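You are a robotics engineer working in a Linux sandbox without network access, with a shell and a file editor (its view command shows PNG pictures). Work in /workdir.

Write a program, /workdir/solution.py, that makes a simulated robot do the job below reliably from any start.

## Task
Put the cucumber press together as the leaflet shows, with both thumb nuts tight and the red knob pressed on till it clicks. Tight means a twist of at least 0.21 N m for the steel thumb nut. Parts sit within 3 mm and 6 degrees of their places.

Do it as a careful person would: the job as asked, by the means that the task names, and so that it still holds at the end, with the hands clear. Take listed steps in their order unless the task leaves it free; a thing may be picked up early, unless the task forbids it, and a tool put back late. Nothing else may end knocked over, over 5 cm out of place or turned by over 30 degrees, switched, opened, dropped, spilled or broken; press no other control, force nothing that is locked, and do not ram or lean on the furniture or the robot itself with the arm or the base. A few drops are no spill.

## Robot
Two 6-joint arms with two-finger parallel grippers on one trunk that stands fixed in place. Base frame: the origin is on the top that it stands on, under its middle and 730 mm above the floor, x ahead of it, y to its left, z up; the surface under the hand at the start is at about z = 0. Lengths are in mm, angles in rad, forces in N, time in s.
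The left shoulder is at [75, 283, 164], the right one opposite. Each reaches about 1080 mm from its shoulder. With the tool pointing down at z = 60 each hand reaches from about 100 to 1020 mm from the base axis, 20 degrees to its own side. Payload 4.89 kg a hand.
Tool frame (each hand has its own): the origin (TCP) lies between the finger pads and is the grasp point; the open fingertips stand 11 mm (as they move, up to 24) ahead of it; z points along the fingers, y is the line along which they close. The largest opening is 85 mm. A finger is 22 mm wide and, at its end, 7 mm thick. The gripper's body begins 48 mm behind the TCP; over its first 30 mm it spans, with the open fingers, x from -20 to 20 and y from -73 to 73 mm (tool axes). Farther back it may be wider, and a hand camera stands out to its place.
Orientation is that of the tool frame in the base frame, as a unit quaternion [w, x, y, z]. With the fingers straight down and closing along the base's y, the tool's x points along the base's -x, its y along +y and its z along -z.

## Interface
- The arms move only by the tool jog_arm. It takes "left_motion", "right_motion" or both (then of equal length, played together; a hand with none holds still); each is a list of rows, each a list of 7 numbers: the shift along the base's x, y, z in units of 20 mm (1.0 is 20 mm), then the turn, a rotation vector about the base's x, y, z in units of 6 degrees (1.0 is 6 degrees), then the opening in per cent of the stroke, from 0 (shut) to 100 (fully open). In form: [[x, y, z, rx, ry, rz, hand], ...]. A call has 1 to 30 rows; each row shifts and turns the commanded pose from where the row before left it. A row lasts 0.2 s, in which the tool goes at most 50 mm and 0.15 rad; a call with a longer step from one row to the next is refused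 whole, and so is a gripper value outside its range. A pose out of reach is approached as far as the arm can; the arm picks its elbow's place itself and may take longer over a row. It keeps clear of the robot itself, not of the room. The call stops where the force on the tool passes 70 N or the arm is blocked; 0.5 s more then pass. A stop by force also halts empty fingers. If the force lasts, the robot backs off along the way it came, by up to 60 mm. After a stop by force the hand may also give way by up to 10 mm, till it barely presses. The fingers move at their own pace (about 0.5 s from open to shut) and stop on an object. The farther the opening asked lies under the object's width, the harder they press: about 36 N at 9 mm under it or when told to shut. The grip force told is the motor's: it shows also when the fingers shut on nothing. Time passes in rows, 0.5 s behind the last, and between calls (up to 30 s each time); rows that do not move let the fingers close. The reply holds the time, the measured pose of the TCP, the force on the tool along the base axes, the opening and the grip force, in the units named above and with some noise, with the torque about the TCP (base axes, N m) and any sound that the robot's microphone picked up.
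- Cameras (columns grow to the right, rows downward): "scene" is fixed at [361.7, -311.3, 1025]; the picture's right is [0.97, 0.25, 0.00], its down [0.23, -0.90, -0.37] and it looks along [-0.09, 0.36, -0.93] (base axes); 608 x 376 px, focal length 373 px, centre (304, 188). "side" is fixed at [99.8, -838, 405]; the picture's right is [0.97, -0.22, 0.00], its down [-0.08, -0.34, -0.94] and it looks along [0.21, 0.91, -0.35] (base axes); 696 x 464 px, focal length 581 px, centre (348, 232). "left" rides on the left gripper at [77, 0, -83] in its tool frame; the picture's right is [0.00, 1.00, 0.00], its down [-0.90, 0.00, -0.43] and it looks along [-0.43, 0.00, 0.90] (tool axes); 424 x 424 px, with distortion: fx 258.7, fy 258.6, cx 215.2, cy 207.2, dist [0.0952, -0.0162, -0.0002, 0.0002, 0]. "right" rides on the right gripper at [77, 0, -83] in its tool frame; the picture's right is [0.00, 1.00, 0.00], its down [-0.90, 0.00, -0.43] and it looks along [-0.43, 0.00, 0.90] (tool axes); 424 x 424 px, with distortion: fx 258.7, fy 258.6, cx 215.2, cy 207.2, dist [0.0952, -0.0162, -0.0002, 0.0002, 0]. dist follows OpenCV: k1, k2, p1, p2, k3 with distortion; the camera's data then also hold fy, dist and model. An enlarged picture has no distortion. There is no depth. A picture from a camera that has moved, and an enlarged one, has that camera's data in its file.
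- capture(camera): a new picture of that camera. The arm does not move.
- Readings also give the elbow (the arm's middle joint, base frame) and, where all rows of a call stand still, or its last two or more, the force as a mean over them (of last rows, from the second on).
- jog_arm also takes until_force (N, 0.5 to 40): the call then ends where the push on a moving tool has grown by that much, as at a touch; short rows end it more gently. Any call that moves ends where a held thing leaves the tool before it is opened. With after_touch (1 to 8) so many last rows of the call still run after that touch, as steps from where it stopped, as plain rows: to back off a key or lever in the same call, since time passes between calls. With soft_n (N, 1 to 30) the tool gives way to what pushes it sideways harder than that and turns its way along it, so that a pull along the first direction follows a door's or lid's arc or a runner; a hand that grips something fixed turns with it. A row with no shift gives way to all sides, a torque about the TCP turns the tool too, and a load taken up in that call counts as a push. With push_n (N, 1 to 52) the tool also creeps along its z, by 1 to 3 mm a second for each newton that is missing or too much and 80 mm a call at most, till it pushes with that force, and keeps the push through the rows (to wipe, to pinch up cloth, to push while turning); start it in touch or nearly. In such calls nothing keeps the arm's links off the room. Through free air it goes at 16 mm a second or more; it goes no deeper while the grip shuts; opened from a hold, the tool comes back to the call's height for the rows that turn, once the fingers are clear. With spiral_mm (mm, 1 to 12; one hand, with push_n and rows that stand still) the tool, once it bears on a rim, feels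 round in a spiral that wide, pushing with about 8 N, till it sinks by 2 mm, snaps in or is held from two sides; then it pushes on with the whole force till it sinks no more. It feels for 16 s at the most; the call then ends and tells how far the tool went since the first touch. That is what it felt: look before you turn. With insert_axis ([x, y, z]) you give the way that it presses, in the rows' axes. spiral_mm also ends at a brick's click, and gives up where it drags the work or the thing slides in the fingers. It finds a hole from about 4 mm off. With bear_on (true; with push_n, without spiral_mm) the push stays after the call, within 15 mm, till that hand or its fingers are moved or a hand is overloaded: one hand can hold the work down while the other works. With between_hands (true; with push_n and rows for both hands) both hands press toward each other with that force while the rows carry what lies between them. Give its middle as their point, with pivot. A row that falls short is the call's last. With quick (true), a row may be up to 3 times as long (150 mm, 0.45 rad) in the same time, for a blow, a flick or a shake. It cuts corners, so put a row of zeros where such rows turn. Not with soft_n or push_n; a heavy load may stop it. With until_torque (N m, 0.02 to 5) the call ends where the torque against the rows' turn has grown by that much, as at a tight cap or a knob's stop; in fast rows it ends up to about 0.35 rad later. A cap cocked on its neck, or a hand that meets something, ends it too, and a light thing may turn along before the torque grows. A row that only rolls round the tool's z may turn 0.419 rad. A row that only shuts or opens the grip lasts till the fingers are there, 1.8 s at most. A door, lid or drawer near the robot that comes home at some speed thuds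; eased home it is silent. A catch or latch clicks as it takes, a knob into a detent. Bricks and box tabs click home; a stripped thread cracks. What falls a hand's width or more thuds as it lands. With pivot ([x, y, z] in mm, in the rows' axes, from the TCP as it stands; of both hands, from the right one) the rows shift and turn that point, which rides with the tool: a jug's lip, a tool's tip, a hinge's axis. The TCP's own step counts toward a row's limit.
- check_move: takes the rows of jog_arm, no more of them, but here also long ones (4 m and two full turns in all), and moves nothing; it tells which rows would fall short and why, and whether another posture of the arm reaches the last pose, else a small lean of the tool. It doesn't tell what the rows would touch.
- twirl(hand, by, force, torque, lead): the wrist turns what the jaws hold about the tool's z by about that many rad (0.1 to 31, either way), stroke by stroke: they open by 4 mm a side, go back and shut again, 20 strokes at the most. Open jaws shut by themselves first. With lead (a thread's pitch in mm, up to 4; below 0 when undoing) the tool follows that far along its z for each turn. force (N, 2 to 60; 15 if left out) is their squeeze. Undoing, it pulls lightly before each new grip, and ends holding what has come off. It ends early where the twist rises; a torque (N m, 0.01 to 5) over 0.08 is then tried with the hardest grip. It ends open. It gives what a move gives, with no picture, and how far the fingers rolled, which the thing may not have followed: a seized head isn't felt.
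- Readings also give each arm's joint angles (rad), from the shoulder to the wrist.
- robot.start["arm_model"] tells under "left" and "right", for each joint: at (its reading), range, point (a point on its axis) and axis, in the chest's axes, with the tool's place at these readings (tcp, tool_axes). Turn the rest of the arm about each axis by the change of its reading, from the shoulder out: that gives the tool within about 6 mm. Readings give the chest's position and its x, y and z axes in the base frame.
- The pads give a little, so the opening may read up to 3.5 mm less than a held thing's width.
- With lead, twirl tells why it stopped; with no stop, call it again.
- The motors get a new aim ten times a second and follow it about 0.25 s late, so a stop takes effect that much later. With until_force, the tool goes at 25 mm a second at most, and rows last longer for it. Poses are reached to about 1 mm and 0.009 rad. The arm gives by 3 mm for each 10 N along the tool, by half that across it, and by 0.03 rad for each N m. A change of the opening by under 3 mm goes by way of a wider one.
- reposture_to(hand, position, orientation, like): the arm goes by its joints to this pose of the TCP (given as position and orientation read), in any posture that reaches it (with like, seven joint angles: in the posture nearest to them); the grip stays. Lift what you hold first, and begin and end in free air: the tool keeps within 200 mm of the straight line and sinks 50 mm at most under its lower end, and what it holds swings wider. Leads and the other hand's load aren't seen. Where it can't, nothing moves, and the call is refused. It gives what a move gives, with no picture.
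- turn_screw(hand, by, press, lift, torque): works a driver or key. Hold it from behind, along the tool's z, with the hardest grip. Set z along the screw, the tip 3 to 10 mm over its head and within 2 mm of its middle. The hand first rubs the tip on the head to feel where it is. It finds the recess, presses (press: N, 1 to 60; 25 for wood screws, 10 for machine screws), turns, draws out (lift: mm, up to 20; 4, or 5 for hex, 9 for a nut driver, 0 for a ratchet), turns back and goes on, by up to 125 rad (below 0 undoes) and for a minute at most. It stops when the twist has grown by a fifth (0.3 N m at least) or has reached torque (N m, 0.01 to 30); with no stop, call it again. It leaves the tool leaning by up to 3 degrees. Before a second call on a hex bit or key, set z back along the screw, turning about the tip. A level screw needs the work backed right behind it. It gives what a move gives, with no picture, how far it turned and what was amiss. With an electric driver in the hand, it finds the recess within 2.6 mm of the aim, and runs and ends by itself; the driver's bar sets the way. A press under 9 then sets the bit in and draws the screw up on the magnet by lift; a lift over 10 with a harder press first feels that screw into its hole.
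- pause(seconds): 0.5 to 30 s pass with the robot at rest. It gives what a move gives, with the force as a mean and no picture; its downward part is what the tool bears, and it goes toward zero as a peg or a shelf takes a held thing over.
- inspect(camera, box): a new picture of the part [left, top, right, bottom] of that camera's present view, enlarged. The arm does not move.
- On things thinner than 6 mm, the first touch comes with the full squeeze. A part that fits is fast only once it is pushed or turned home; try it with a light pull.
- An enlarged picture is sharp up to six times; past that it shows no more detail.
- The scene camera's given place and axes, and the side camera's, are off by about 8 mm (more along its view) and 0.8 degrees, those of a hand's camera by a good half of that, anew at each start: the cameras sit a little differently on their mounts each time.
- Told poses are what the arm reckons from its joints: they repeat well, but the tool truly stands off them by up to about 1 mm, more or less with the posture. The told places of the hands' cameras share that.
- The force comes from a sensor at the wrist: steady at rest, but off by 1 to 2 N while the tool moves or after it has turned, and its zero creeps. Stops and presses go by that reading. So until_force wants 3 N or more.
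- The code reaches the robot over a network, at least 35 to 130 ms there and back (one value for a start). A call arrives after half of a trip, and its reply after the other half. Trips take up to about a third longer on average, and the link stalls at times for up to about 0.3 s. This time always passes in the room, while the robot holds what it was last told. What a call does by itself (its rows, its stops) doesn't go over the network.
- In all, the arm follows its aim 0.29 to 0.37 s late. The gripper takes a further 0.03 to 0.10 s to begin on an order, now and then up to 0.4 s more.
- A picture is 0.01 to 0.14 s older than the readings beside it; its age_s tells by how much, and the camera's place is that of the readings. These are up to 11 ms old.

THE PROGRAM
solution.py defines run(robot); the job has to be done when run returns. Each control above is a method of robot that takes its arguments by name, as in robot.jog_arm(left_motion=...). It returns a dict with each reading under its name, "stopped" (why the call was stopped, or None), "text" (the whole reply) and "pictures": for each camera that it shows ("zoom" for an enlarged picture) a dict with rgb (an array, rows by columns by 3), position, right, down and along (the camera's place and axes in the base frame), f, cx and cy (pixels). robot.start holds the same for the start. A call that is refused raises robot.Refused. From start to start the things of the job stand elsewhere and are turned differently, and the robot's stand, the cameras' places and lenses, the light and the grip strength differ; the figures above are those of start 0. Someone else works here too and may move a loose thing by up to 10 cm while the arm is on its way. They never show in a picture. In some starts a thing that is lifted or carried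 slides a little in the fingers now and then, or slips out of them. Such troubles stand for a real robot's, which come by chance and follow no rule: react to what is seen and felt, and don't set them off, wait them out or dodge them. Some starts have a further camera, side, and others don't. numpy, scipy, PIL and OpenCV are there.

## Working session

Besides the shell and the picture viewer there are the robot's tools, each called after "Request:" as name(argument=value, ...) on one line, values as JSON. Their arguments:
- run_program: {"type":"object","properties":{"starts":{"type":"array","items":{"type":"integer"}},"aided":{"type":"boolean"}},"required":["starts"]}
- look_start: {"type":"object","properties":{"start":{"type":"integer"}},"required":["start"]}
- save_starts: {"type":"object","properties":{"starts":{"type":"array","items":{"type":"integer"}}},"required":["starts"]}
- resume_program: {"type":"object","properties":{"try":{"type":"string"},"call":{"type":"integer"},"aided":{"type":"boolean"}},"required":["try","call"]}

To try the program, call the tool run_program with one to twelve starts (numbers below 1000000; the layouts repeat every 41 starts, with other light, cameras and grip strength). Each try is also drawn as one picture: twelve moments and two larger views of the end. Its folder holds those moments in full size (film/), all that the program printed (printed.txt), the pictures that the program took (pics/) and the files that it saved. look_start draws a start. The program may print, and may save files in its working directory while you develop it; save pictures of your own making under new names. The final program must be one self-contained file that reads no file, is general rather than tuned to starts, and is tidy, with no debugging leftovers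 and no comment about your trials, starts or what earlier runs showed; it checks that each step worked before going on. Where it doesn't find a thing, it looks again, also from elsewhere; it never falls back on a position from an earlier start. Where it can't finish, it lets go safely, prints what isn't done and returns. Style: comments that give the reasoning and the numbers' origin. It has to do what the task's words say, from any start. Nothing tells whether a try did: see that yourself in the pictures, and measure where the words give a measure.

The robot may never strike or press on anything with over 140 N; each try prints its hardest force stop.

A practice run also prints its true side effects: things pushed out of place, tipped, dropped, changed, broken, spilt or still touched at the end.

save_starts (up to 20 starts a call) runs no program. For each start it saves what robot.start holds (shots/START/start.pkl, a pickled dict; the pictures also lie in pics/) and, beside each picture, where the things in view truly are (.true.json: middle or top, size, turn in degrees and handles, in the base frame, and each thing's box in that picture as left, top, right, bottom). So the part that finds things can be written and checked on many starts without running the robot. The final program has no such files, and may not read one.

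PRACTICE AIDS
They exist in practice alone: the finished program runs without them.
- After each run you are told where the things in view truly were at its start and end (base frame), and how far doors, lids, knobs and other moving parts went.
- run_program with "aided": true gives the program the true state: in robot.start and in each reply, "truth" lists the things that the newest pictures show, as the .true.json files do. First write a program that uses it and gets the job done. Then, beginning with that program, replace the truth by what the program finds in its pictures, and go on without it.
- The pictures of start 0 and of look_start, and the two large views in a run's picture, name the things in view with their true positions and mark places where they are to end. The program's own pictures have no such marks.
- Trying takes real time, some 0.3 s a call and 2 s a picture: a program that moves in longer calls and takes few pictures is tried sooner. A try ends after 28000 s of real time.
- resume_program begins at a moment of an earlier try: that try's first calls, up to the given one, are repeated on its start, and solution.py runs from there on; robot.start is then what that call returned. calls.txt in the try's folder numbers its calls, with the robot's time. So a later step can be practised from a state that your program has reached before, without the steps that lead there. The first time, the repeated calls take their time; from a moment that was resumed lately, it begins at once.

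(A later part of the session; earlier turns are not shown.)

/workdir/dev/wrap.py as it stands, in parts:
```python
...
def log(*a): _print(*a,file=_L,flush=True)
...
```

```bash
cd /workdir; grep -v "travel<" runs/013_start3/log.txt | cut -c1-200 | sed 's/jog_a //; s/ ey[0-9]*//; s/stopped in row//; s/(right hand)://; s/(left hand)://' | grep -v "pick n\|let_go" | tail -n +6
```

```text
   FIT calibrate 3 edges [23, 26, 29, 32, 35] q0.80 [252.62   1.68   0.  ] d [0.09 0.06 0.  ] [0.  0.  0.3] ERR [0.62 0.68 0.  ] tilt 0
   MOUNT [0.93 4.53 0.86] [ 0.41 -0.4  -0.48]
   SEARCH juice cup [11, 12, 15, 16, 19, 20] [array([ 80., 157.,  -1.]), array([419.,  76.,  -1.]), array([257.,   3.,   0.])] 0.4s
   FIT examine CUP [39] q1.00 [ 80.47 156.55   0.  ] d [ 0.41 -0.48  0.  ] [0. 0. 0.] ERR [-0.53 -0.45  0.  ] tilt 0
   FIT pick CUP [43] q1.00 [ 80.6  155.97   0.  ] d [ 0.14 -0.58  0.  ] [0. 0. 0.] ERR [-0.4  -1.03  0.  ] tilt 0
   FIT in_hand CUP [48] q1.00 [ 80.64 155.7   -0.09] d [-0.17  0.78 -0.08] [-0.03 -0.09 -0.  ] ERR [-0.36 -0.3  -0.09] tilt 0
   FIT aim BASE [52] q0.95 [251.99   1.51  -0.25] d [-0.39  0.52 -0.25] [ 0.    0.   -0.27] ERR [-0.01  0.51 -0.25] tilt 0
   FIT in_hand CUP [55] q0.98 [251.8    2.74  32.64] d [0.   0.6  0.14] [-0.02 -0.27 -0.  ] ERR [-0.2   0.74  0.64] tilt 1
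56 77s r move<place n3 [252.1, 1.0, 55.0] F [0.0, 0.2, -0.5] M [-0.02, 0.01, 0.0] w 54.9 23.6 
57 78s r move<place n1 [251.1, 1.1, 52.5] F [0.4, 0.1, -0.3] M [-0.02, 0.06, -0.02] w 54.9 23.6 
58 79s r move<place n1 [252.1, 1.1, 50.4] F [-0.3, 0.0, -0.4] M [0.0, -0.07, 0.02] w 54.9 23.3 
59 81s r move<place n9 [252.0, 1.3, 41.9] F [-0.1, 0.0, 0.1] M [0.01, 0.02, 0.01] w 54.9 24.0  8  TOUCH
62 85s r move n7 [252.4, 1.3, 224.8] F [0.3, -0.1, -0.5] M [-0.01, 0.07, -0.01] w 68.4 0.1 
   FIT check CUP [65] q1.00 [252.13   1.6   12.83] d [0.17 0.02 0.83] [0.01 0.02 0.  ] ERR [0.13 0.6  0.83] tilt 0
   SEARCH shelf [11, 12, 15, 16, 19, 20] [array([377., 270.,  11.])] 5.6s
   FIT examine SHELF [69] q1.00 [376.46 269.69  12.  ] d [0.34 0.61 0.  ] [ 0.    0.   -0.07] ERR [ 0.46 -0.31  0.  ] tilt 0
   FIT pick SHELF [73] q0.99 [376.04 268.88  12.  ] d [0.16 0.9  0.  ] [ 0.  0. -0.] ERR [ 0.04 -1.12  0.  ] tilt 0
   FIT in_hand SHELF [78] q1.00 [376.18 269.58  12.31] d [0.26 0.67 0.21] [ 0.01 -0.03  0.02] ERR [ 0.18 -0.42  0.31] tilt 0
   FIT aim BASE [82, 85] q0.93 [252.41   1.61  -0.52] d [ 0.25 -0.35 -0.27] [0.   0.   0.08] ERR [ 0.41  0.61 -0.52] tilt 0
   FIT aim STUDS [82, 85] q0.91 [252.08   1.92  -0.33] d [0.17 0.42 0.19] [0.   0.   0.15] ERR [ 0.08  0.92 -0.33] tilt 0
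   FIT in_hand SHELF [88] q0.97 [251.     2.44 168.31] d [-0.04  0.95  0.14] [-0.02 -0.11 -0.12] ERR [-1.    0.44  0.31] tilt 0
89 121s r move<place n3 [249.5, -4.5, 177.0] F [0.2, 0.3, -1.1] M [-0.06, 0.05, -0.01] w 56.1 23.6 
90 122s r move<place n1 [249.4, -5.7, 174.4] F [-0.6, -0.2, -1.1] M [0.02, -0.09, 0.01] w 56.1 23.6 
91 123s r move<place n1 [249.4, -4.5, 171.8] F [0.0, -0.2, -0.9] M [0.01, 0.0, -0.02] w 56.1 23.8 
92 130s r move<place n30 [249.5, -4.9, 85.6] F [-0.7, -3.5, -0.6] M [0.01, 0.08, 0.01] w 56.1 24.2 
93 131s r move<place n3 [249.5, -4.9, 74.7] F [0.1, -0.5, -1.2] M [-0.04, 0.0, -0.03] w 56.1 23.9 
94 133s r move<place n7 [249.6, -4.8, 69.1] F [-0.1, 0.0, -0.1] M [0.0, -0.07, -0.01] w 56.1 24.0  7  TOUCH
97 137s r move n6 [249.1, -5.0, 225.6] F [0.1, 0.4, -0.6] M [-0.03, 0.01, -0.02] w 68.4 0.1 
   FIT check SHELF [100] q0.79 [252.33   2.59  51.41] d [ 0.71  0.02 -0.59] [-0.01 -0.12  0.1 ] ERR [ 0.33  0.59 -0.59] tilt 0
   SEARCH strainer [11, 12, 15, 16, 19, 20] [array([417.,  73.,   2.])] 0.5s
   FIT examine STRAINER [104] q0.99 [416.44  72.83   0.  ] d [-0.42 -0.39  0.  ] [0. 0. 0.] ERR [0.44 0.83 0.  ] tilt 0
   FIT pick STRAINER [108] q0.93 [416.12  73.07   0.  ] d [-0.32  0.24  0.  ] [0. 0. 0.] ERR [0.12 1.07 0.  ] tilt 0
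   FIT in_hand STRAINER [113] q0.89 [416.22  73.39   0.12] d [ 0.53  0.6  -0.08] [-0.18 -1.03  0.  ] ERR [-0.78  1.39  0.12] tilt 0
   FIT aim BASE [117] q0.87 [252.38   1.3   -0.67] d [-0.29 -0.09 -0.15] [ 0.    0.   -0.15] ERR [ 0.38  0.3  -0.67] tilt 0
   FIT aim SHELF [118] q0.79 [251.98   2.29  51.29] d [ 0.77  0.75 -0.04] [ 0.  0. -0.] ERR [-0.02  0.29 -0.71] tilt 0
   FIT in_hand STRAINER [121] q0.72 [251.82   3.07  72.57] d [ 0.66  0.69 -0.04] [-0.18 -1.19  0.  ] ERR [0.82 1.07 0.57] tilt 1
122 161s r move<place n3 [252.8, 2.2, 102.6] F [-0.2, -0.2, -0.5] M [0.02, -0.01, 0.0] w 57.6 23.5 
123 162s r move<place n1 [251.5, 2.1, 99.3] F [0.4, 0.4, -0.2] M [-0.04, 0.05, -0.02] w 57.6 23.7 
124 162s r move<place n1 [251.7, 2.0, 98.0] F [0.3, 0.0, -0.6] M [-0.02, 0.05, 0.01] w 57.6 23.8 
125 166s r move<place n16 [251.7, 3.4, 79.5] F [-0.3, -0.6, 0.9] M [0.09, -0.06, 0.0] w 57.6 23.6  16  TOUCH
128 170s r move n5 [252.2, 2.3, 226.3] F [-0.4, -0.3, -0.8] M [0.07, -0.05, -0.02] w 70.5 0.0 
   FIT check STRAINER [131] q0.60 [251.69   3.37  42.47] d [0.25 1.09 0.47] [ 0.    0.19 -0.  ] ERR [-0.31  0.37  0.47] tilt 0
   SEARCH barrel [11, 12, 15, 16, 19, 20] [array([ 407., -145.,    2.]), array([258.,  -7.,  11.]), array([409.,  63.,  -4.])] 0.5s
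   FIT examine BARREL [135] q1.00 [ 407.69 -145.49    0.  ] d [ 0.65 -0.25  0.  ] [0. 0. 0.] ERR [0.69 0.51 0.  ] tilt 0
   FIT pick BARREL [139] q0.90 [ 408.08 -145.16    0.  ] d [0.39 0.33 0.  ] [0. 0. 0.] ERR [1.08 0.84 0.  ] tilt 0
   FIT in_hand BARREL [144] q0.93 [ 407.57 -145.12    1.01] d [-0.02  0.47  0.81] [-0.08 -0.82 -0.  ] ERR [0.57 0.88 1.01] tilt 0
   FIT aim BASE [148] q0.80 [252.39   1.71  -0.85] d [ 0.39  0.15 -0.18] [0.  0.  0.1] ERR [ 0.39  0.71 -0.85] tilt 0
   FIT aim STRAINER [149] q0.59 [251.64   3.53  41.25] d [1.4  1.37 0.11] [0. 0. 0.] ERR [-0.36  0.53 -0.75] tilt 0
   FIT in_hand BARREL [152] q0.78 [250.94   4.26  88.99] d [-0.26  0.52  0.39] [-0.12 -0.76 -0.  ] ERR [-0.06  0.26  0.99] tilt 0
153 195s r move<place n3 [250.7, 3.6, 129.9] F [0.1, 0.1, -2.7] M [0.0, 0.01, 0.01] w 57.9 23.6 
154 196s r move<place n1 [250.8, 2.7, 128.0] F [-0.3, 0.3, -2.5] M [-0.05, -0.05, -0.01] w 57.9 23.4 
155 197s r move<place n1 [250.7, 3.6, 125.9] F [0.6, -0.4, -2.3] M [0.06, 0.08, 0.01] w 57.9 23.9 
156 199s r move<place n9 [251.5, 3.5, 117.3] F [-0.3, 0.2, -2.1] M [-0.06, -0.04, 0.0] w 57.9 23.8  9  TOUCH
159 203s r move n3 [251.0, 3.1, 225.1] F [-0.1, 0.3, -0.6] M [-0.06, 0.01, -0.02] w 70.8 0.1 
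   FIT check BARREL [162] q0.75 [251.65   3.98  68.82] d [0.23 0.4  0.82] [-0.11  0.09  0.  ] ERR [-0.35 -0.02  0.82] tilt 0
   SEARCH plunger [11, 12, 15, 16, 19, 20] [array([ 134., -182.,   -5.]), array([425.,  83.,  -3.]), array([367., 177.,   0.]), array([ 387., -469.,   -0.])] 0.4s
   FIT calibrate BASE [167, 170, 173, 176, 179] q0.76 [251.82   0.04  -0.85] d [-1.77 -0.09  0.  ] [ 0.   0.  -0.2] ERR [-0.18 -0.96 -0.85] tilt 0
   MOUNT [ 1.22  2.18 -4.2 ] [ 0.25 -0.22  0.28]
   FIT calibrate 3 edges [167, 170, 173, 176, 179] q0.69 [252.05   0.33  -0.85] d [ 0.35 -0.1   0.  ] [ 0.   0.  -0.2] ERR [ 0.05 -0.67 -0.85] tilt 0
   MOUNT [ 1.05  1.56 -2.4 ] [ 0.28 -0.2   0.36]
   FIT examine PLUNGER [183] q1.00 [ 135.07 -182.98    0.  ] d [ 1.36 -0.73  0.  ] [0. 0. 0.] ERR [-0.93 -0.98  0.  ] tilt 0
   FIT pick PLUNGER [187] q0.71 [ 135.07 -183.32    0.  ] d [ 0.01 -0.34  0.  ] [0. 0. 0.] ERR [-0.93 -1.32  0.  ] tilt 0
   FIT in_hand PLUNGER [192] q0.87 [ 135.72 -183.93   -1.95] d [ 0.82 -0.52 -1.86] [0.03 0.99 0.  ] ERR [-0.28 -0.93 -1.95] tilt 0
   FIT aim BASE [196] q0.87 [252.4    0.84  -0.99] d [ 0.61 -0.13 -0.13] [0.   0.   0.13] ERR [ 0.4  -0.16 -0.99] tilt 0
   FIT aim BARREL [197] q0.66 [251.51   2.63  67.06] d [1.32 1.49 0.05] [0. 0. 0.] ERR [-0.49 -1.37 -0.94] tilt 0
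   FIT in_hand PLUNGER [200] q0.84 [252.11   1.67 141.82] d [ 1.28 -0.2  -1.58] [0.   0.77 0.  ] ERR [ 0.11 -1.33 -1.18] tilt 0
201 256s l move<place n3 [252.1, 1.3, 218.2] F [0.3, 0.4, -2.0] M [-0.05, 0.05, 0.0] w 14.1 24.0 
202 257s l move<place n1 [251.1, 2.2, 216.0] F [0.5, 0.0, -0.9] M [0.0, 0.05, 0.01] w 14.1 23.6 
203 257s l move<place n1 [251.7, 1.3, 213.8] F [-0.6, -1.1, -1.1] M [0.15, -0.08, 0.0] w 14.1 23.3 
204 262s l move<place n17 [252.0, 1.7, 163.1] F [-0.1, 0.4, -1.7] M [-0.05, -0.03, 0.02] w 14.1 23.5 
205 264s l move<place n7 [251.9, 1.5, 157.3] F [0.1, 0.6, 0.7] M [-0.1, 0.01, -0.01] w 14.1 23.6  7  TOUCH
208 267s l move n1 [251.7, 1.9, 224.6] F [-0.1, 0.0, -0.4] M [-0.01, -0.01, -0.02] w 26.1 0.1 
   FIT check PIN [211] q0.78 [252.03   2.07  75.09] d [0.68 0.32 1.09] [0.2  0.39 0.  ] ERR [ 0.03 -0.93  1.09] tilt 0
   SEARCH yoke [11, 12, 15, 16, 19, 20] [array([402., 351.,  11.]), array([370., 360.,  10.]), array([450., 336.,  11.]), array([218.,   7.,  12.])] 3.2s
   FIT examine YOKE [217] q1.00 [400.58 349.59  12.  ] d [0.63 1.22 0.  ] [ 0.    0.   -0.08] ERR [-0.42  0.59  0.  ] tilt 0
   FIT pick YOKE [221] q1.00 [400.69 349.83  12.  ] d [-0.03 -0.26  0.  ] [ 0.    0.   -0.02] ERR [-0.31  0.83  0.  ] tilt 0
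   FIT in_hand YOKE [226] q0.98 [400.62 350.08  11.76] d [-0.2   0.66 -0.24] [-0.04 -0.34 -0.02] ERR [-0.38  1.08 -0.24] tilt 0
   FIT aim BASE [230, 233] q0.59 [252.4    1.75  -0.99] d [ 0.84  0.35 -0.  ] [0.   0.   0.54] ERR [ 0.4   0.75 -0.99] tilt 0
   FIT aim STUDS [230, 233] q0.89 [252.09   1.99  -0.46] d [0.11 0.37 0.53] [0.   0.   0.02] ERR [ 0.09  0.99 -0.46] tilt 0
   FIT in_hand YOKE [236] q0.94 [250.77   1.04 187.2 ] d [-1.03  0.75  4.21] [-0.03  2.88 -0.04] ERR [-1.23 -0.96  4.2 ] tilt 0
237 303s r move<place n3 [252.0, 2.3, 195.9] F [-0.1, 0.2, -1.2] M [0.0, 0.0, 0.0] w 33.9 23.6 
238 304s r move<place n1 [251.7, 2.2, 193.2] F [0.1, -0.2, -1.4] M [0.02, 0.01, 0.0] w 33.9 24.1 
239 305s r move<place n1 [252.9, 2.3, 192.0] F [-0.1, 0.0, -1.3] M [-0.01, -0.02, -0.01] w 33.9 24.1 
240 308s r move<place n13 [252.0, 2.3, 155.9] F [1.9, -0.6, -0.6] M [-0.01, 0.02, -0.1] w 33.9 23.7 
241 310s r move<place n7 [252.0, 2.6, 151.7] F [1.0, -0.5, 0.1] M [0.1, -0.05, -0.07] w 33.9 23.5  7  TOUCH
244 313s r move n3 [251.3, 2.0, 225.3] F [0.1, -0.4, -0.7] M [0.07, 0.02, -0.02] w 45.6 0.0 
   FIT check YOKE [247] q1.00 [251.92   2.76 126.85] d [ 0.66  0.44 -2.15] [ 0.   -0.06 -0.13] ERR [-0.08  0.76 -2.15] tilt 0
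   SEARCH thumb nut [11, 12, 15, 16, 19, 20] [array([ 332., -343.,    1.]), array([423., -60.,   2.]), array([ 250., -485.,    0.]), array([ 322., -459.,   -1.])] 0.5s
   FIT examine NUT [251] q0.87 [ 332.19 -344.14    0.  ] d [-0.02 -0.65  0.  ] [0. 0. 0.] ERR [0.19 0.86 0.  ] tilt 0
   FIT pick NUT [255] q0.85 [ 331.67 -344.06    0.  ] d [-0.52  0.08  0.  ] [0. 0. 0.] ERR [-0.33  0.94  0.  ] tilt 0
   FIT in_hand NUT [260] q0.92 [ 331.49 -345.      1.67] d [-1.1   0.67  1.57] [-0.09 -1.77 -0.  ] ERR [-0.51  0.    1.67] tilt 1
   FIT aim BASE [264] q0.82 [252.62   1.87  -1.09] d [ 0.19 -0.16 -0.1 ] [ 0.    0.   -0.24] ERR [ 0.62  0.87 -1.09] tilt 0
   FIT aim 1 edges [265] q0.75 [252.95   1.67  -1.09] d [-0.06 -0.38  0.  ] [0. 0. 0.] ERR [ 0.95  0.67 -1.09] tilt 0
   FIT in_hand NUT [268] q0.92 [229.51 -54.32 170.79] d [-0.81  0.68  1.79] [-0.09 -2.35 -0.  ] ERR [-0.49  0.68  1.79] tilt 1
269 339s r move<place n4 [229.7, -54.1, 187.1] F [-0.2, -0.2, -0.4] M [0.02, -0.03, -0.01] w 30.0 24.5 
270 340s r move<place n1 [230.8, -53.8, 184.9] F [-0.1, -0.1, -0.9] M [0.02, -0.02, -0.01] w 30.0 23.8 
271 341s r move<place n1 [229.8, -54.8, 182.4] F [0.2, 0.0, -0.8] M [0.0, 0.05, 0.01] w 30.0 24.1 
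272 343s r move<place n9 [229.8, -54.6, 173.8] F [-1.0, -0.8, 5.8] M [0.06, 0.05, 0.0] w 30.0 23.5 
273 409s twirl r tighten n0 [229.7, -54.7, 170.0] F [-4.6, -1.7, 2.1] M [0.29, -0.92, 0.17] w 45.3 0.0 fingers rolled: 17.977 strokes: 7
274 472s twirl r tighten n0 [229.8, -54.5, 166.8] F [-4.6, -1.8, 2.3] M [0.3, -0.91, 0.18] w 45.3 0.0 fingers rolled: 15.708 strokes: 6
275 539s twirl r tighten n0 [228.1, -54.5, 166.4] F [-3.6, -1.4, 1.6] M [0.22, -0.7, 0.14] w 45.6 0.1 fingers rolled: 11.903 strokes: 7
276 592s twirl r tighten n0 [228.0, -55.2, 166.2] F [-2.3, -0.8, 1.4] M [0.13, -0.47, 0.1] w 44.4 0.1 fingers rolled: 8.273 strokes: 6 stopped: the twist at the wrist rose to the torque asked fo
277 593s r move<tighten n3 [227.6, -55.4, 201.1] F [-2.1, -0.7, 1.0] M [0.13, -0.43, 0.07] w 44.4 0.2 
278 594s r move n1 [227.5, -55.6, 225.7] F [-2.3, -0.6, 1.0] M [0.09, -0.47, 0.07] w 44.4 0.1 
   FIT check NUT [281] q0.75 [228.58 -55.01 142.39] d [-2.27  0.07  3.39] [-0.01 -0.2   0.  ] ERR [0.58 0.99 3.39] tilt 0
   SEARCH thumb nut [11, 12, 15, 16, 19, 20] [array([ 332., -343.,    1.]), array([423., -60.,   2.]), array([ 250., -485.,    0.]), array([ 322., -459.,   -1.])] 0.4s
   FIT examine NUT [285] q0.00 [ 332.21 -343.49    0.  ] d [0. 0. 0.] [0. 0. 0.] ERR [ -90.79 -283.49    0.  ] tilt 0
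   SEARCH thumb nut [284] [array([ 437., -536.,   -1.]), array([ 247., -479.,    2.])] 0.1s
   FIT examine NUT [289] q0.81 [423.2  -59.98   0.  ] d [-0.17 -0.43  0.  ] [0. 0. 0.] ERR [0.2  0.02 0.  ] tilt 0
   FIT pick NUT [293] q0.96 [423.33 -59.74   0.  ] d [0.13 0.24 0.  ] [0. 0. 0.] ERR [0.33 0.26 0.  ] tilt 0
   FIT in_hand NUT [298] q0.96 [422.58 -58.3    1.55] d [-0.62  0.72  1.55] [-0.03 -1.33 -0.  ] ERR [-0.42  0.7   1.55] tilt 1
   FIT aim BASE [302] q1.00 [251.4   -0.34  -1.12] d [-2.5   0.32 -0.03] [ 0.    0.   -0.76] ERR [ 0.4  -0.34 -1.12] tilt 0
   FIT aim 1 edges [303] q0.81 [251.36  -0.47  -1.12] d [-0.14 -0.02  0.  ] [0. 0. 0.] ERR [ 0.36 -0.47 -1.12] tilt 0
   FIT in_hand NUT [306] q0.88 [273.95  54.63 170.32] d [-0.35  0.8   1.82] [-0.06 -2.12 -0.  ] ERR [-0.05  0.63  2.32] tilt 1
307 621s r move<place n3 [274.8, 55.7, 187.4] F [0.0, -0.5, -0.6] M [0.04, 0.01, 0.0] w 29.7 23.4 
308 622s r move<place n1 [274.7, 54.9, 186.4] F [0.1, 0.2, -0.7] M [-0.03, 0.02, 0.0] w 29.7 23.6 
309 623s r move<place n1 [274.7, 55.9, 183.2] F [-0.2, 0.0, -0.6] M [0.0, -0.03, 0.01] w 29.7 23.8 
310 625s r move<place n9 [274.9, 55.3, 174.2] F [-0.6, 3.0, 4.9] M [0.04, 0.01, -0.04] w 29.7 24.0 
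311 687s twirl r tighten n0 [274.5, 55.4, 170.3] F [-4.4, -1.9, 2.1] M [0.34, -0.87, 0.17] w 44.4 0.1 fingers rolled: 17.977 strokes: 7
312 748s twirl r tighten n0 [274.3, 55.2, 166.5] F [-4.9, -1.4, 1.9] M [0.27, -0.96, 0.18] w 44.4 0.1 fingers rolled: 15.708 strokes: 6
313 811s twirl r tighten n0 [274.2, 55.5, 163.3] F [3.0, 1.0, -1.8] M [-0.15, 0.6, -0.15] w 44.1 0.1 fingers rolled: 9.46 strokes: 7
314 822s twirl r tighten n0 [274.1, 55.8, 163.4] F [3.3, 1.2, -1.5] M [-0.18, 0.62, -0.12] w 44.4 0.2 fingers rolled: 0.0 strokes: 2 stopped: the twist at the wrist rose to the torque asked for
315 824s r move<tighten n3 [274.0, 55.7, 198.8] F [2.9, 1.4, -2.0] M [-0.23, 0.56, -0.14] w 44.4 0.0 
316 825s r move n2 [274.1, 55.4, 224.7] F [2.9, 1.3, -2.0] M [-0.19, 0.57, -0.14] w 44.4 0.0 
   FIT check NUT [319] q0.71 [273.99  55.39 142.34] d [-0.17  0.63  3.34] [-0.07 -0.02  0.  ] ERR [-0.01  0.39  3.34] tilt 0
   SEARCH knob [11, 12, 15, 16, 19, 20] [array([ 484., -303.,   -1.])] 0.3s
   FIT examine KNOB [323] q1.00 [ 482.31 -303.51    0.  ] d [-1.2  -0.46  0.  ] [0. 0. 0.] ERR [0.31 0.49 0.  ] tilt 0
   FIT pick KNOB [327] q0.87 [ 481.87 -303.65    0.  ] d [-0.44 -0.14  0.  ] [0. 0. 0.] ERR [-0.13  0.35  0.  ] tilt 0
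   FIT in_hand KNOB [332] q0.97 [ 481.63 -303.99    1.93] d [-0.07  0.44  1.83] [-0.02 -1.36 -0.  ] ERR [-0.37  0.01  1.93] tilt 1
   FIT aim BASE [336] q0.82 [251.28   0.39  -1.25] d [ 0.62  0.39 -0.13] [0.   0.   0.01] ERR [ 0.28  0.39 -1.25] tilt 0
   FIT aim PIN [337] q0.56 [251.52   1.39  72.74] d [ 1.02  0.16 -0.02] [ 0.  0. -0.] ERR [-0.48 -0.61 -1.26] tilt 0
   FIT in_hand KNOB [340] q1.00 [250.62   1.64 185.06] d [-0.26  0.94  1.96] [-0.05 -2.27 -0.  ] ERR [-0.38  0.64  2.06] tilt 1
341 851s r move<place n3 [252.0, 2.1, 200.9] F [0.1, -0.1, -0.2] M [-0.01, 0.02, -0.01] w 42.0 23.3 
342 852s r move<place n1 [252.0, 1.1, 199.8] F [-0.1, 0.2, -0.3] M [-0.04, -0.01, 0.0] w 42.0 23.9 
343 853s r move<place n1 [250.9, 1.0, 196.6] F [0.2, -0.1, -0.7] M [0.03, 0.0, 0.0] w 42.0 23.8 
344 856s r move<place n13 [251.9, 1.2, 183.5] F [-0.2, -0.2, -1.3] M [-0.01, -0.05, -0.01] w 42.0 23.7 heard: snap  13  TOUCH
345 858s r move<press_knob n14 [252.1, 1.7, 182.2] F [-0.3, 0.0, -0.3] M [0.0, -0.05, 0.02] w 41.7 23.8  7  TOUCH
346 861s r move<press_knob n13 [252.6, 2.2, 171.5] F [-0.4, 0.1, 15.8] M [-0.02, -0.01, 0.03] w 41.7 22.8 
347 863s r move<press_knob n6 [252.4, 1.4, 163.9] F [0.5, 1.6, 15.2] M [0.03, 0.07, 0.02] w 41.1 22.5 
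350 867s r move n2 [251.1, -0.4, 225.6] F [0.7, -0.3, -1.0] M [0.05, 0.09, -0.03] w 54.3 0.0 
   FIT check KNOB [353] q1.00 [251.26   1.84 161.93] d [-0.02  0.52  5.93] [-0.03  0.03 -0.  ] ERR [0.26 0.84 4.93] tilt 0
real 1044 s, cpu 41
```

```bash
cd /workdir && cat > dev/L <<'E'
#!/bin/bash
# usage: L run from to
awk -v a=${2:-0} -v b=${3:-99999} '{if($1 ~ /^[0-9]+$/) n=$1; if(n>=a&&n<=b) print}' /workdir/runs/$1/log.txt | sed 's/jog_a //; s/ ey[0-9]*//; s/stopped in row//; s/(right hand)://; s/(left hand)://; s/, /,/g; s/  */ /g' | cut -c1-${4:-210}
E
chmod +x dev/L; dev/L 013_start7 38 72; echo ...; dev/L 013_start7 300 372; echo; dev/L 013_start35 40 128 | grep -v "travel<\(survey\|look\)"
```

```text
38 check l can_follow<travel<look_over<calibrate<examin left hand would fall short: row 13,14,15,16,17,18,19,20,21 (row 13: the arm would meet the other arm; short by 13.0 mm and 0.07 rad; another posture of th
39 check l can_follow<travel<look_over<calibrate<examin left hand would fall short: row 19 (row 19: the arm would meet the other arm; short by 5.0 mm and 0.017 rad; another posture of the arm reaches the last p
40 check l can_follow<travel<look_over<calibrate<examin left hand would fall short: row 10,11,12,13,14,15,16,17,18 (row 10: the arm would meet the other arm; short by 4.0 mm and 0.017 rad; another posture of th
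41 check l can_follow<travel<look_over<calibrate<examin left hand would fall short: row 18,19,20,21,22 (row 18: the arm would meet the other arm; short by 20.0 mm and 0.07 rad; another posture of the arm reache
43 64s l travel<look_over<calibrate<examine n26 [133.6,-149.0,329.9] F [4.3,-0.1,-1.0] M [0.03,0.62,0.02] w 85.2 0.0 
46 68s l travel<look_over<calibrate<examine n16 [127.7,-157.3,224.6] F [3.4,-0.4,-1.0] M [0.07,0.48,0.01] w 85.2 0.0 
49 72s l travel<look_over<calibrate<examine n14 [168.2,-83.0,330.1] F [2.3,0.5,-0.8] M [-0.07,0.33,0.03] w 85.2 0.1 
52 76s l travel<look_over<calibrate<examine n12 [250.4,-94.1,225.0] F [-0.3,-0.2,0.3] M [0.03,-0.06,0.01] w 85.2 0.2 
55 79s l travel<look_over<calibrate<examine n14 [270.0,-102.1,329.8] F [-2.3,1.2,1.5] M [-0.19,-0.36,0.0] w 85.2 0.1 
 FIT calibrate BASE [44,47,50,53,56] q0.96 [172.32 -94.34 0. ] d [-0.13 1.02 0. ] [0. 0. 0.03] ERR [-0.68 0.66 0. ] tilt 0
 MOUNT [-0.16 2.69 -1.79] [ 0.07 0.25 -0.27]
 FIT calibrate 3 edges [44,47,50,53,56] q0.66 [172.45 -94.16 0. ] d [ 0.2 -0.09 0. ] [0. 0. 0.08] ERR [-0.55 0.84 0. ] tilt 0
 MOUNT [-0.21 1.38 -1.33] [-0.08 0.28 -0.31]
58 84s l travel<look_over<examine<pick n17 [508.5,-57.5,305.9] F [1.3,0.5,-0.2] M [-0.05,0.18,-0.01] w 85.2 0.0 
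 FIT examine CUP [60] q0.36 [438.03 -17.86 0. ] d [-4.25 0.85 0. ] [0. 0. 0.] ERR [ 205.03 -126.86 0. ] tilt 0
 SEARCH juice cup [59] [] 0.1s
62 90s l travel<park<use<examine n19 [119.4,130.0,694.1] F [2.3,0.3,-0.1] M [-0.03,0.32,0.0] w 85.2 0.2 
64 94s r travel<look_over<examine<pick n18 [271.0,176.0,224.7] F [-0.4,-0.1,1.8] M [0.07,-0.08,0.07] w 85.2 0.0 
 FIT examine CUP [66] q1.00 [232.68 109.4 0. ] d [-0.38 0.42 0. ] [0. 0. 0.] ERR [-0.32 0.4 0. ] tilt 0
69 98s r travel<pick n9 [232.5,109.4,58.5] F [-0.9,-0.2,1.7] M [0.08,-0.16,0.08] w 72.0 0.0 
 FIT pick CUP [70] q1.00 [233.04 109.52 0. ] d [0.36 0.12 0. ] [0. 0. 0.] ERR [0.04 0.52 0. ] tilt 0
71 100s r move<pick n7 [232.5,109.5,33.2] F [-0.2,0.1,-0.1] M [-0.01,-0.02,-0.01] w 72.0 0.1 
72 101s r move<pick n2 [233.0,108.7,29.1] F [0.1,0.0,0.2] M [-0.01,0.02,0.01] w 72.0 0.2 
...
300 377s r travel<look_over<examine<pick n7 [385.5,-34.3,224.7] F [-0.3,0.2,-0.1] M [-0.02,-0.04,0.01] w 85.2 0.0 
 FIT examine BARREL [302] q0.99 [331.09 -87.94 0. ] d [-0.07 0.04 0. ] [0. 0. 0.] ERR [-0.91 0.06 0. ] tilt 0
305 380s r travel<pick n8 [330.8,-88.2,91.6] F [0.0,-0.1,0.2] M [0.02,-0.01,0.01] w 74.4 0.0 
 FIT pick BARREL [306] q0.89 [331.63 -87.31 0. ] d [0.54 0.63 0. ] [0. 0. 0.] ERR [-0.37 0.69 0. ] tilt 0
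307 383s r move<pick n10 [331.0,-87.8,54.7] F [-0.2,0.1,-0.1] M [-0.02,-0.03,0.0] w 74.4 0.1 
308 384s r move<pick n2 [330.8,-87.9,49.5] F [-0.1,-0.2,0.4] M [0.03,-0.02,0.0] w 74.4 0.1 
309 385s r open_to<pick n1 [330.8,-87.9,49.4] F [-0.1,0.0,0.2] M [-0.01,0.0,0.0] w 62.4 0.2 
310 387s r open_to<pick n1 [330.9,-88.0,49.5] F [-0.4,0.5,0.5] M [-0.01,-0.01,-0.01] w 57.6 32.7 
 FIT in_hand BARREL [311] q0.88 [330.88 -87.56 0.97] d [0.17 0.31 0.87] [-0.09 -0.65 -0. ] ERR [-0.12 -0.56 0.97] tilt 0
312 389s r move<pick n5 [330.8,-88.3,91.2] F [0.1,0.1,-2.9] M [-0.01,0.01,-0.02] w 57.6 32.5 
314 393s r travel<look_over<aim<place n14 [235.0,-48.3,320.0] F [-0.1,-0.2,-2.7] M [0.04,-0.01,-0.02] w 57.6 33.1 
 FIT aim BASE [315] q0.75 [173.24 -94.85 -0.83] d [-0.28 -0.33 -0.14] [0. 0. 0.01] ERR [ 0.24 0.15 -0.83] tilt 0
 FIT aim STRAINER [316] q0.78 [172.29 -93.64 41.21] d [0.95 1.2 0.03] [0. 0. 0.] ERR [ 0.29 0.36 -0.79] tilt 0
318 396s r travel<place n10 [172.0,-93.6,138.1] F [0.2,-0.4,-2.7] M [0.05,0.02,-0.01] w 57.6 32.3 
 FIT in_hand BARREL [319] q0.70 [172.18 -93.28 89.27] d [0.06 0.27 0.57] [-0.08 -0.34 0. ] ERR [ 0.18 -0.28 1.27] tilt 0
320 397s r move<place n3 [172.1,-93.5,130.4] F [-0.6,-0.3,-2.1] M [0.04,-0.1,-0.01] w 57.6 32.8 
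321 398s r move<place n1 [172.1,-93.5,127.5] F [0.4,0.0,-2.4] M [-0.01,0.05,0.0] w 57.6 33.2 
322 399s r move<place n1 [172.0,-93.7,125.7] F [-0.1,0.2,-2.4] M [-0.03,0.0,0.0] w 57.6 32.8 
323 402s r move<place n9 [172.1,-93.7,117.5] F [0.0,0.3,-2.6] M [-0.04,0.0,0.0] w 57.6 32.9 9 TOUCH
324 403s r open_to<let_go n1 [172.1,-93.7,117.5] F [0.0,0.1,-0.6] M [-0.02,0.0,0.0] w 70.1 0.1 
325 404s r move<let_go n4 [171.8,-93.9,157.2] F [0.2,0.3,-0.7] M [-0.04,0.02,-0.03] w 70.1 0.1 
326 406s r move n3 [171.8,-93.9,225.3] F [0.1,0.4,-0.4] M [-0.05,0.02,-0.03] w 70.1 0.2 
328 408s r travel<look_over<check n5 [235.0,-48.1,225.4] F [0.0,0.0,-0.2] M [-0.01,-0.02,-0.01] w 85.2 0.1 
 FIT check BARREL [329] q0.65 [171.95 -93.15 68.76] d [0.02 0.6 0.76] [-0.18 0.03 -0. ] ERR [-0.05 -0.15 0.76] tilt 0
 SEARCH plunger [193,194,197,198,201,202] [array([ 421.,-148., -4.]),array([450.,-15., -2.])] 0.3s
331 412s r travel<look_over<examine<pick n11 [495.3,-127.7,305.0] F [0.0,0.3,-1.1] M [-0.08,0.01,-0.04] w 85.2 0.0 
 FIT examine PLUNGER [333] q1.00 [ 421.07 -147.66 0. ] d [-0.11 -0.02 0. ] [0. 0. 0.] ERR [0.07 0.34 0. ] tilt 0
336 415s r travel<pick n8 [421.3,-147.3,130.5] F [0.4,0.0,-0.5] M [-0.01,0.07,-0.03] w 30.0 0.0 
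 FIT pick PLUNGER [337] q0.74 [ 421.39 -148.07 0. ] d [ 0.33 -0.41 0. ] [0. 0. 0.] ERR [ 0.39 -0.07 0. ] tilt 0
338 418s r move<pick n11 [421.3,-147.3,88.2] F [0.0,-0.2,-0.1] M [0.03,0.0,0.0] w 30.0 0.0 
339 419s r move<pick n2 [420.9,-147.6,83.3] F [0.1,0.1,-0.1] M [0.0,0.0,-0.01] w 30.0 0.1 
340 420s r open_to<pick n1 [420.9,-147.6,83.3] F [0.3,0.1,-0.1] M [-0.01,0.02,0.01] w 18.0 0.0 
341 422s r open_to<pick n1 [420.8,-147.5,83.3] F [-0.1,-0.1,0.1] M [0.02,0.01,0.0] w 13.7 32.4 
 FIT in_hand PLUNGER [342] q0.88 [ 421.32 -147.1 -1.54] d [ 0.46 0.19 -1.54] [-0.01 0.98 -0. ] ERR [ 0.32 -0.1 -1.54] tilt 0
343 423s r move<pick n5 [421.6,-148.1,130.8] F [-0.1,0.1,-1.4] M [0.01,-0.05,-0.01] w 13.7 32.8 
345 428s r travel<look_over<aim<place n18 [234.7,-48.3,353.0] F [0.0,0.0,-0.6] M [0.03,-0.01,0.03] w 13.7 33.2 
 FIT aim BASE [346] q0.75 [173.19 -94.82 -0.93] d [ 0.02 0.05 -0.1 ] [ 0. 0. -0.03] ERR [ 0.19 0.18 -0.93] tilt 0
 FIT aim BARREL [347] q0.56 [172.18 -93.24 67.12] d [1.3 1.35 0.05] [ 0. 0. -0.] ERR [ 0.18 -0.24 -0.88] tilt 0
349 430s r travel<place n8 [172.1,-93.8,226.4] F [-0.3,0.1,-0.7] M [0.01,-0.05,0.02] w 13.7 32.7 
 FIT in_hand PLUNGER [350] q0.63 [171.46 -93.12 140.89] d [-0.38 0.44 -2.21] [-0. -0.35 0. ] ERR [-0.54 -0.12 1.89] tilt 0
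351 432s r move<place n3 [172.4,-93.4,218.1] F [0.4,0.3,-1.3] M [-0.05,0.06,0.0] w 13.7 32.6 
352 433s r move<place n1 [171.5,-92.7,215.5] F [0.0,0.0,-0.8] M [0.0,-0.01,0.0] w 13.7 32.9 
353 434s r move<place n1 [172.1,-93.7,214.3] F [-0.4,0.2,-1.6] M [-0.03,-0.06,0.0] w 13.7 33.4 
354 438s r move<place n18 [172.4,-93.6,164.1] F [0.1,0.1,-1.2] M [-0.03,0.02,0.01] w 13.7 32.2 
355 440s r move<place n8 [172.7,-93.1,161.6] F [0.2,-0.1,0.5] M [0.05,0.05,0.0] w 13.7 32.3 6 TOUCH
356 443s r move<place n12 [171.1,-93.1,219.3] F [0.1,0.0,-1.5] M [0.0,0.0,-0.02] w 13.7 33.0 
 FIT in_hand PLUNGER [357] q0.66 [170.4 -93.42 133.74] d [-0.27 0.33 -2.26] [-0.01 -0.23 0. ] ERR [-0.6 -0.42 1.74] tilt 1
358 444s r move<place n1 [173.2,-94.0,217.8] F [0.0,0.3,-1.1] M [-0.03,0.01,0.01] w 13.7 32.6 
359 445s r move<place n1 [173.3,-93.9,216.4] F [0.2,-0.1,-1.0] M [0.02,0.03,0.01] w 13.7 32.5 
360 446s r move<place n1 [173.7,-92.5,213.9] F [0.1,-0.1,-1.3] M [0.02,0.0,0.02] w 13.7 33.1 
361 450s r move<place n17 [173.4,-92.5,162.5] F [-0.2,0.2,-1.3] M [-0.03,-0.02,-0.02] w 13.7 32.3 
362 452s r move<place n7 [173.6,-92.4,161.7] F [0.1,0.2,0.5] M [-0.01,0.01,0.0] w 13.7 33.4 5 TOUCH
363 455s r move<place n12 [173.3,-93.4,219.1] F [0.2,0.2,-1.5] M [-0.02,0.02,-0.01] w 13.7 33.0 
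 FIT in_hand PLUNGER [364] q0.65 [173.11 -93.17 133.4 ] d [-0.35 0.2 -2.4 ] [ 0. -0.17 0.01] ERR [-0.89 -0.17 1.4 ] tilt 0
365 456s r move<place n1 [172.8,-92.4,218.4] F [0.1,-0.1,-1.5] M [0.01,0.01,-0.01] w 13.7 32.6 
366 457s r move<place n1 [172.7,-92.5,215.8] F [0.0,0.3,-0.8] M [-0.03,0.01,0.0] w 13.7 32.8 
367 458s r move<place n1 [172.7,-92.5,213.8] F [-0.1,0.1,-1.1] M [-0.02,-0.02,0.02] w 13.7 32.5 
368 462s r move<place n17 [172.7,-92.5,162.8] F [0.2,-0.3,-1.3] M [0.04,0.03,-0.01] w 13.7 32.4 
369 463s r move<place n7 [173.1,-92.4,161.6] F [-0.3,-0.3,0.7] M [0.02,-0.04,0.0] w 13.7 32.6 5 TOUCH
370 466s r move<place n12 [172.5,-93.0,219.0] F [-0.1,0.1,-1.6] M [-0.02,-0.01,-0.01] w 13.7 33.0 
 FIT in_hand PLUNGER [371] q0.67 [171.79 -92.69 133.78] d [-0.17 0.57 -1.92] [-0.02 -0.32 -0. ] ERR [-1.21 0.31 2.78] tilt 0
372 467s r move<place n1 [171.7,-92.1,218.4] F [-0.1,0.0,-1.2] M [0.01,0.0,0.0] w 13.7 33.2 

 FIT calibrate BASE [40,43,46,49,52] q0.76 [210.14 13.4 0. ] d [ 1.73 -0.01 0. ] [0. 0. 0.16] ERR [0.14 0.4 0. ] tilt 0
 MOUNT [ 1. 7.08 -19.64] [-0.05 -0.27 0.01]
 FIT calibrate 3 edges [40,43,46,49,52] q0.51 [210.34 14.06 0. ] d [0.18 0.67 0. ] [0. 0. 0.35] ERR [0.34 1.06 0. ] tilt 0
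 MOUNT [ 0.88 3.83 -14.86] [-0.35 -0.03 -0.47]
 FIT examine CUP [56] q0.78 [466.6 127.41 0. ] d [-1.38 2.02 0. ] [0. 0. 0.] ERR [0.6 1.41 0. ] tilt 0
59 89s l travel<pick n10 [466.4,127.6,58.3] F [0.4,1.5,0.1] M [-0.21,0.06,0.02] w 72.4 0.0 
 FIT pick CUP [60] q0.56 [467.19 127.45 0. ] d [0.59 0.05 0. ] [0. 0. 0.] ERR [1.19 1.45 0. ] tilt 0
61 91s l move<pick n7 [466.5,127.7,33.5] F [1.1,0.4,0.1] M [-0.05,0.16,-0.01] w 72.4 0.0 
62 93s l move<pick n2 [466.5,127.8,28.5] F [-0.4,-0.8,0.0] M [0.12,-0.05,0.0] w 72.4 0.1 
63 94s l open_to<pick n1 [466.4,127.8,28.4] F [0.0,-0.9,-0.1] M [0.12,0.0,0.0] w 60.4 0.2 
64 96s l open_to<pick n1 [466.4,127.8,28.6] F [0.2,-0.4,-0.1] M [0.07,0.01,-0.01] w 56.0 35.5 
 FIT in_hand CUP [65] q0.92 [467.72 129.06 2.79] d [0.66 1.67 2.6 ] [-0.09 -3.01 -0. ] ERR [1.72 1.06 2.79] tilt 0
66 97s l move<pick n3 [466.7,127.0,58.6] F [-0.5,-0.6,-0.8] M [0.07,-0.07,-0.03] w 56.0 35.4 
 FIT aim BASE [69] q0.75 [209.68 14.12 0.1 ] d [-0.66 0.04 0.1 ] [0. 0. 0.08] ERR [-0.32 1.12 0.1 ] tilt 0
71 106s l travel<place n15 [209.8,14.8,61.5] F [0.0,1.0,-0.9] M [-0.15,-0.04,0.01] w 55.2 34.1 
 FIT in_hand CUP [72] q0.62 [211.61 14.94 33.62] d [0.9 1.21 0.51] [-0.04 -3.99 0. ] ERR [ 2.61 -0.06 1.62] tilt 0
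73 108s l move<place n3 [209.3,13.8,53.7] F [0.4,-0.4,-1.5] M [0.07,0.06,-0.01] w 55.2 34.0 
74 109s l move<place n1 [209.4,13.8,50.6] F [-0.8,0.2,-0.2] M [-0.04,-0.12,0.01] w 55.2 33.9 
75 110s l move<place n1 [209.7,15.1,49.3] F [0.7,-0.7,-0.8] M [0.09,0.09,0.01] w 55.2 34.0 
76 112s l move<place n9 [209.8,13.3,41.0] F [0.5,-0.6,0.7] M [-0.01,0.06,-0.02] w 55.2 34.4 9 TOUCH
77 113s l open_to<let_go n1 [209.2,14.3,40.7] F [0.1,0.1,-0.2] M [-0.01,0.01,0.0] w 68.4 0.1 
78 114s l move<let_go n3 [209.2,14.3,67.5] F [-0.2,0.8,0.0] M [-0.1,-0.03,-0.02] w 68.4 0.0 
79 117s l move n7 [209.1,13.8,225.6] F [-0.9,0.0,-0.6] M [0.01,-0.13,-0.03] w 68.4 0.0 
 FIT check CUP [82] q1.00 [210.58 15.13 18.07] d [0.01 1.35 6.07] [-0.18 -0.01 -0. ] ERR [0.58 1.13 6.07] tilt 0
 SEARCH shelf [11,12,15,16,19,20] [array([277.,301., 16.])] 4.8s
84 128s l travel<park<use<examine n17 [119.6,130.2,694.6] F [-0.3,0.5,-0.6] M [-0.03,-0.03,-0.02] w 85.2 0.0 
 FIT examine SHELF [89] q0.66 [275.52 300.37 12. ] d [0.94 1.42 0. ] [ 0. 0. -0.51] ERR [ 0.52 -0.63 0. ] tilt 0
92 138s r travel<pick n9 [282.8,297.3,49.9] F [-2.8,-2.8,-0.8] M [0.65,-0.74,-0.35] w 72.0 0.1 
 FIT pick SHELF [93] q0.60 [273.5 301.02 12. ] d [2.1 0.23 0. ] [0. 0. 0.12] ERR [-1.5 0.02 0. ] tilt 0
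94 140s r move<pick n4 [283.3,297.2,33.6] F [0.2,-0.2,0.1] M [0.04,0.01,-0.01] w 72.0 0.0 
95 141s r move<pick n2 [283.1,297.0,29.4] F [0.0,0.3,0.2] M [-0.04,0.02,0.01] w 72.0 0.1 
96 142s r open_to<pick n1 [283.1,296.9,29.3] F [0.0,0.4,0.1] M [-0.05,0.01,0.01] w 60.0 0.1 
97 144s r open_to<pick n1 [283.0,296.9,29.5] F [0.1,-0.3,-0.1] M [0.05,0.01,0.0] w 56.0 35.9 
 FIT in_hand SHELF [98] q0.90 [274.84 300.3 14.37] d [0.5 0.12 2.16] [-0.05 -0.14 -0.17] ERR [-0.16 -0.7 2.37] tilt 0
99 146s r move<pick n3 [282.4,297.6,49.5] F [0.0,-0.2,-2.1] M [0.02,0.01,-0.01] w 56.0 35.5 
 FIT aim BASE [103,106] q0.74 [209.55 12.79 0.21] d [-0.09 -1.33 0.1 ] [ 0. 0. -0.82] ERR [-0.45 -0.21 0.21] tilt 0
 FIT aim STUDS [103,106] q0.41 [209.61 12.55 0.35] d [ 0.07 -0.24 0.15] [0. 0. 0.01] ERR [-0.39 -0.45 0.35] tilt 0
108 159s r travel<place n6 [201.7,13.3,185.9] F [2.5,3.2,0.3] M [-0.71,0.71,0.39] w 56.0 35.8 
 FIT in_hand SHELF [109] q0.34 [212.83 13.36 165.11] d [ 2.67 0.52 -3.55] [ 0.01 -2.02 -0.21] ERR [ 1.83 0.36 15.11] tilt 8
110 161s r move<place n3 [201.5,13.0,177.4] F [0.1,-0.1,-1.3] M [0.01,0.02,-0.01] w 56.0 36.2 
111 162s r move<place n1 [201.6,13.1,175.2] F [0.3,0.1,-1.1] M [-0.01,0.07,0.01] w 56.0 36.3 
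112 163s r move<place n1 [200.7,12.7,172.5] F [0.0,0.0,-1.0] M [0.01,0.0,0.0] w 56.0 35.9 
113 170s r move<place n30 [200.7,12.9,85.9] F [-0.5,0.0,0.4] M [-0.01,-0.07,0.0] w 56.0 35.9 
114 172s r move<place n3 [201.2,7.2,82.6] F [-0.9,-25.6,23.0] M [0.01,0.25,0.02] w 33.2 35.3 3 TOUCH
115 173s r move<place n20 [201.1,13.1,82.5] F [0.7,-0.3,-0.7] M [0.04,0.11,0.0] w 0.0 28.7 4 the held thing left the tool; the commanded pose is now the measured one
PRINT the shelf slipped out of the hand
116 175s r move n6 [201.3,12.9,225.0] F [0.6,-0.2,-0.6] M [0.04,0.1,-0.03] w 0.0 28.9 
 SEARCH shelf [119,120,123,124,127,128] [] 5.6s
PRINT the shelf was not found
Traceback (most recent call last):
 File "solution.py",line 779,in fit_part
 arm = self.pick(part)
 File "solution.py",line 640,in pick
 raise Setback(f'the {part.name} was not found')
<run_path>.Setback: the shelf was not found

During handling of the above exception,another exception occurred:

Traceback (most recent call last):
 File "solution.py",line 881,in run
 try: _run(_Robot(robot))
 ~~~~^^^^^^^^^^^^^^^
 File "solution.py",line 825,in run
 Job(robot).run()
 ~~~~~~~~~~~~~~^^
 File "solution.py",line 817,in run
 self.fit_part(part)
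 ~~~~~~~~~~~~~^^^^^^
 File "solution.py",line 792,in fit_part
 print(setback)
 ~~~~~^^^^^^^^^
 File "solution.py",line 837,in print
 if _S['t']>=globals().get('_MAXP',99): raise SystemError('dev abort')
 ^^^^^^^^^^^^^^^^^^^^^^^^^^^^^^
SystemError: dev abort

real 181 s,cpu 24
```

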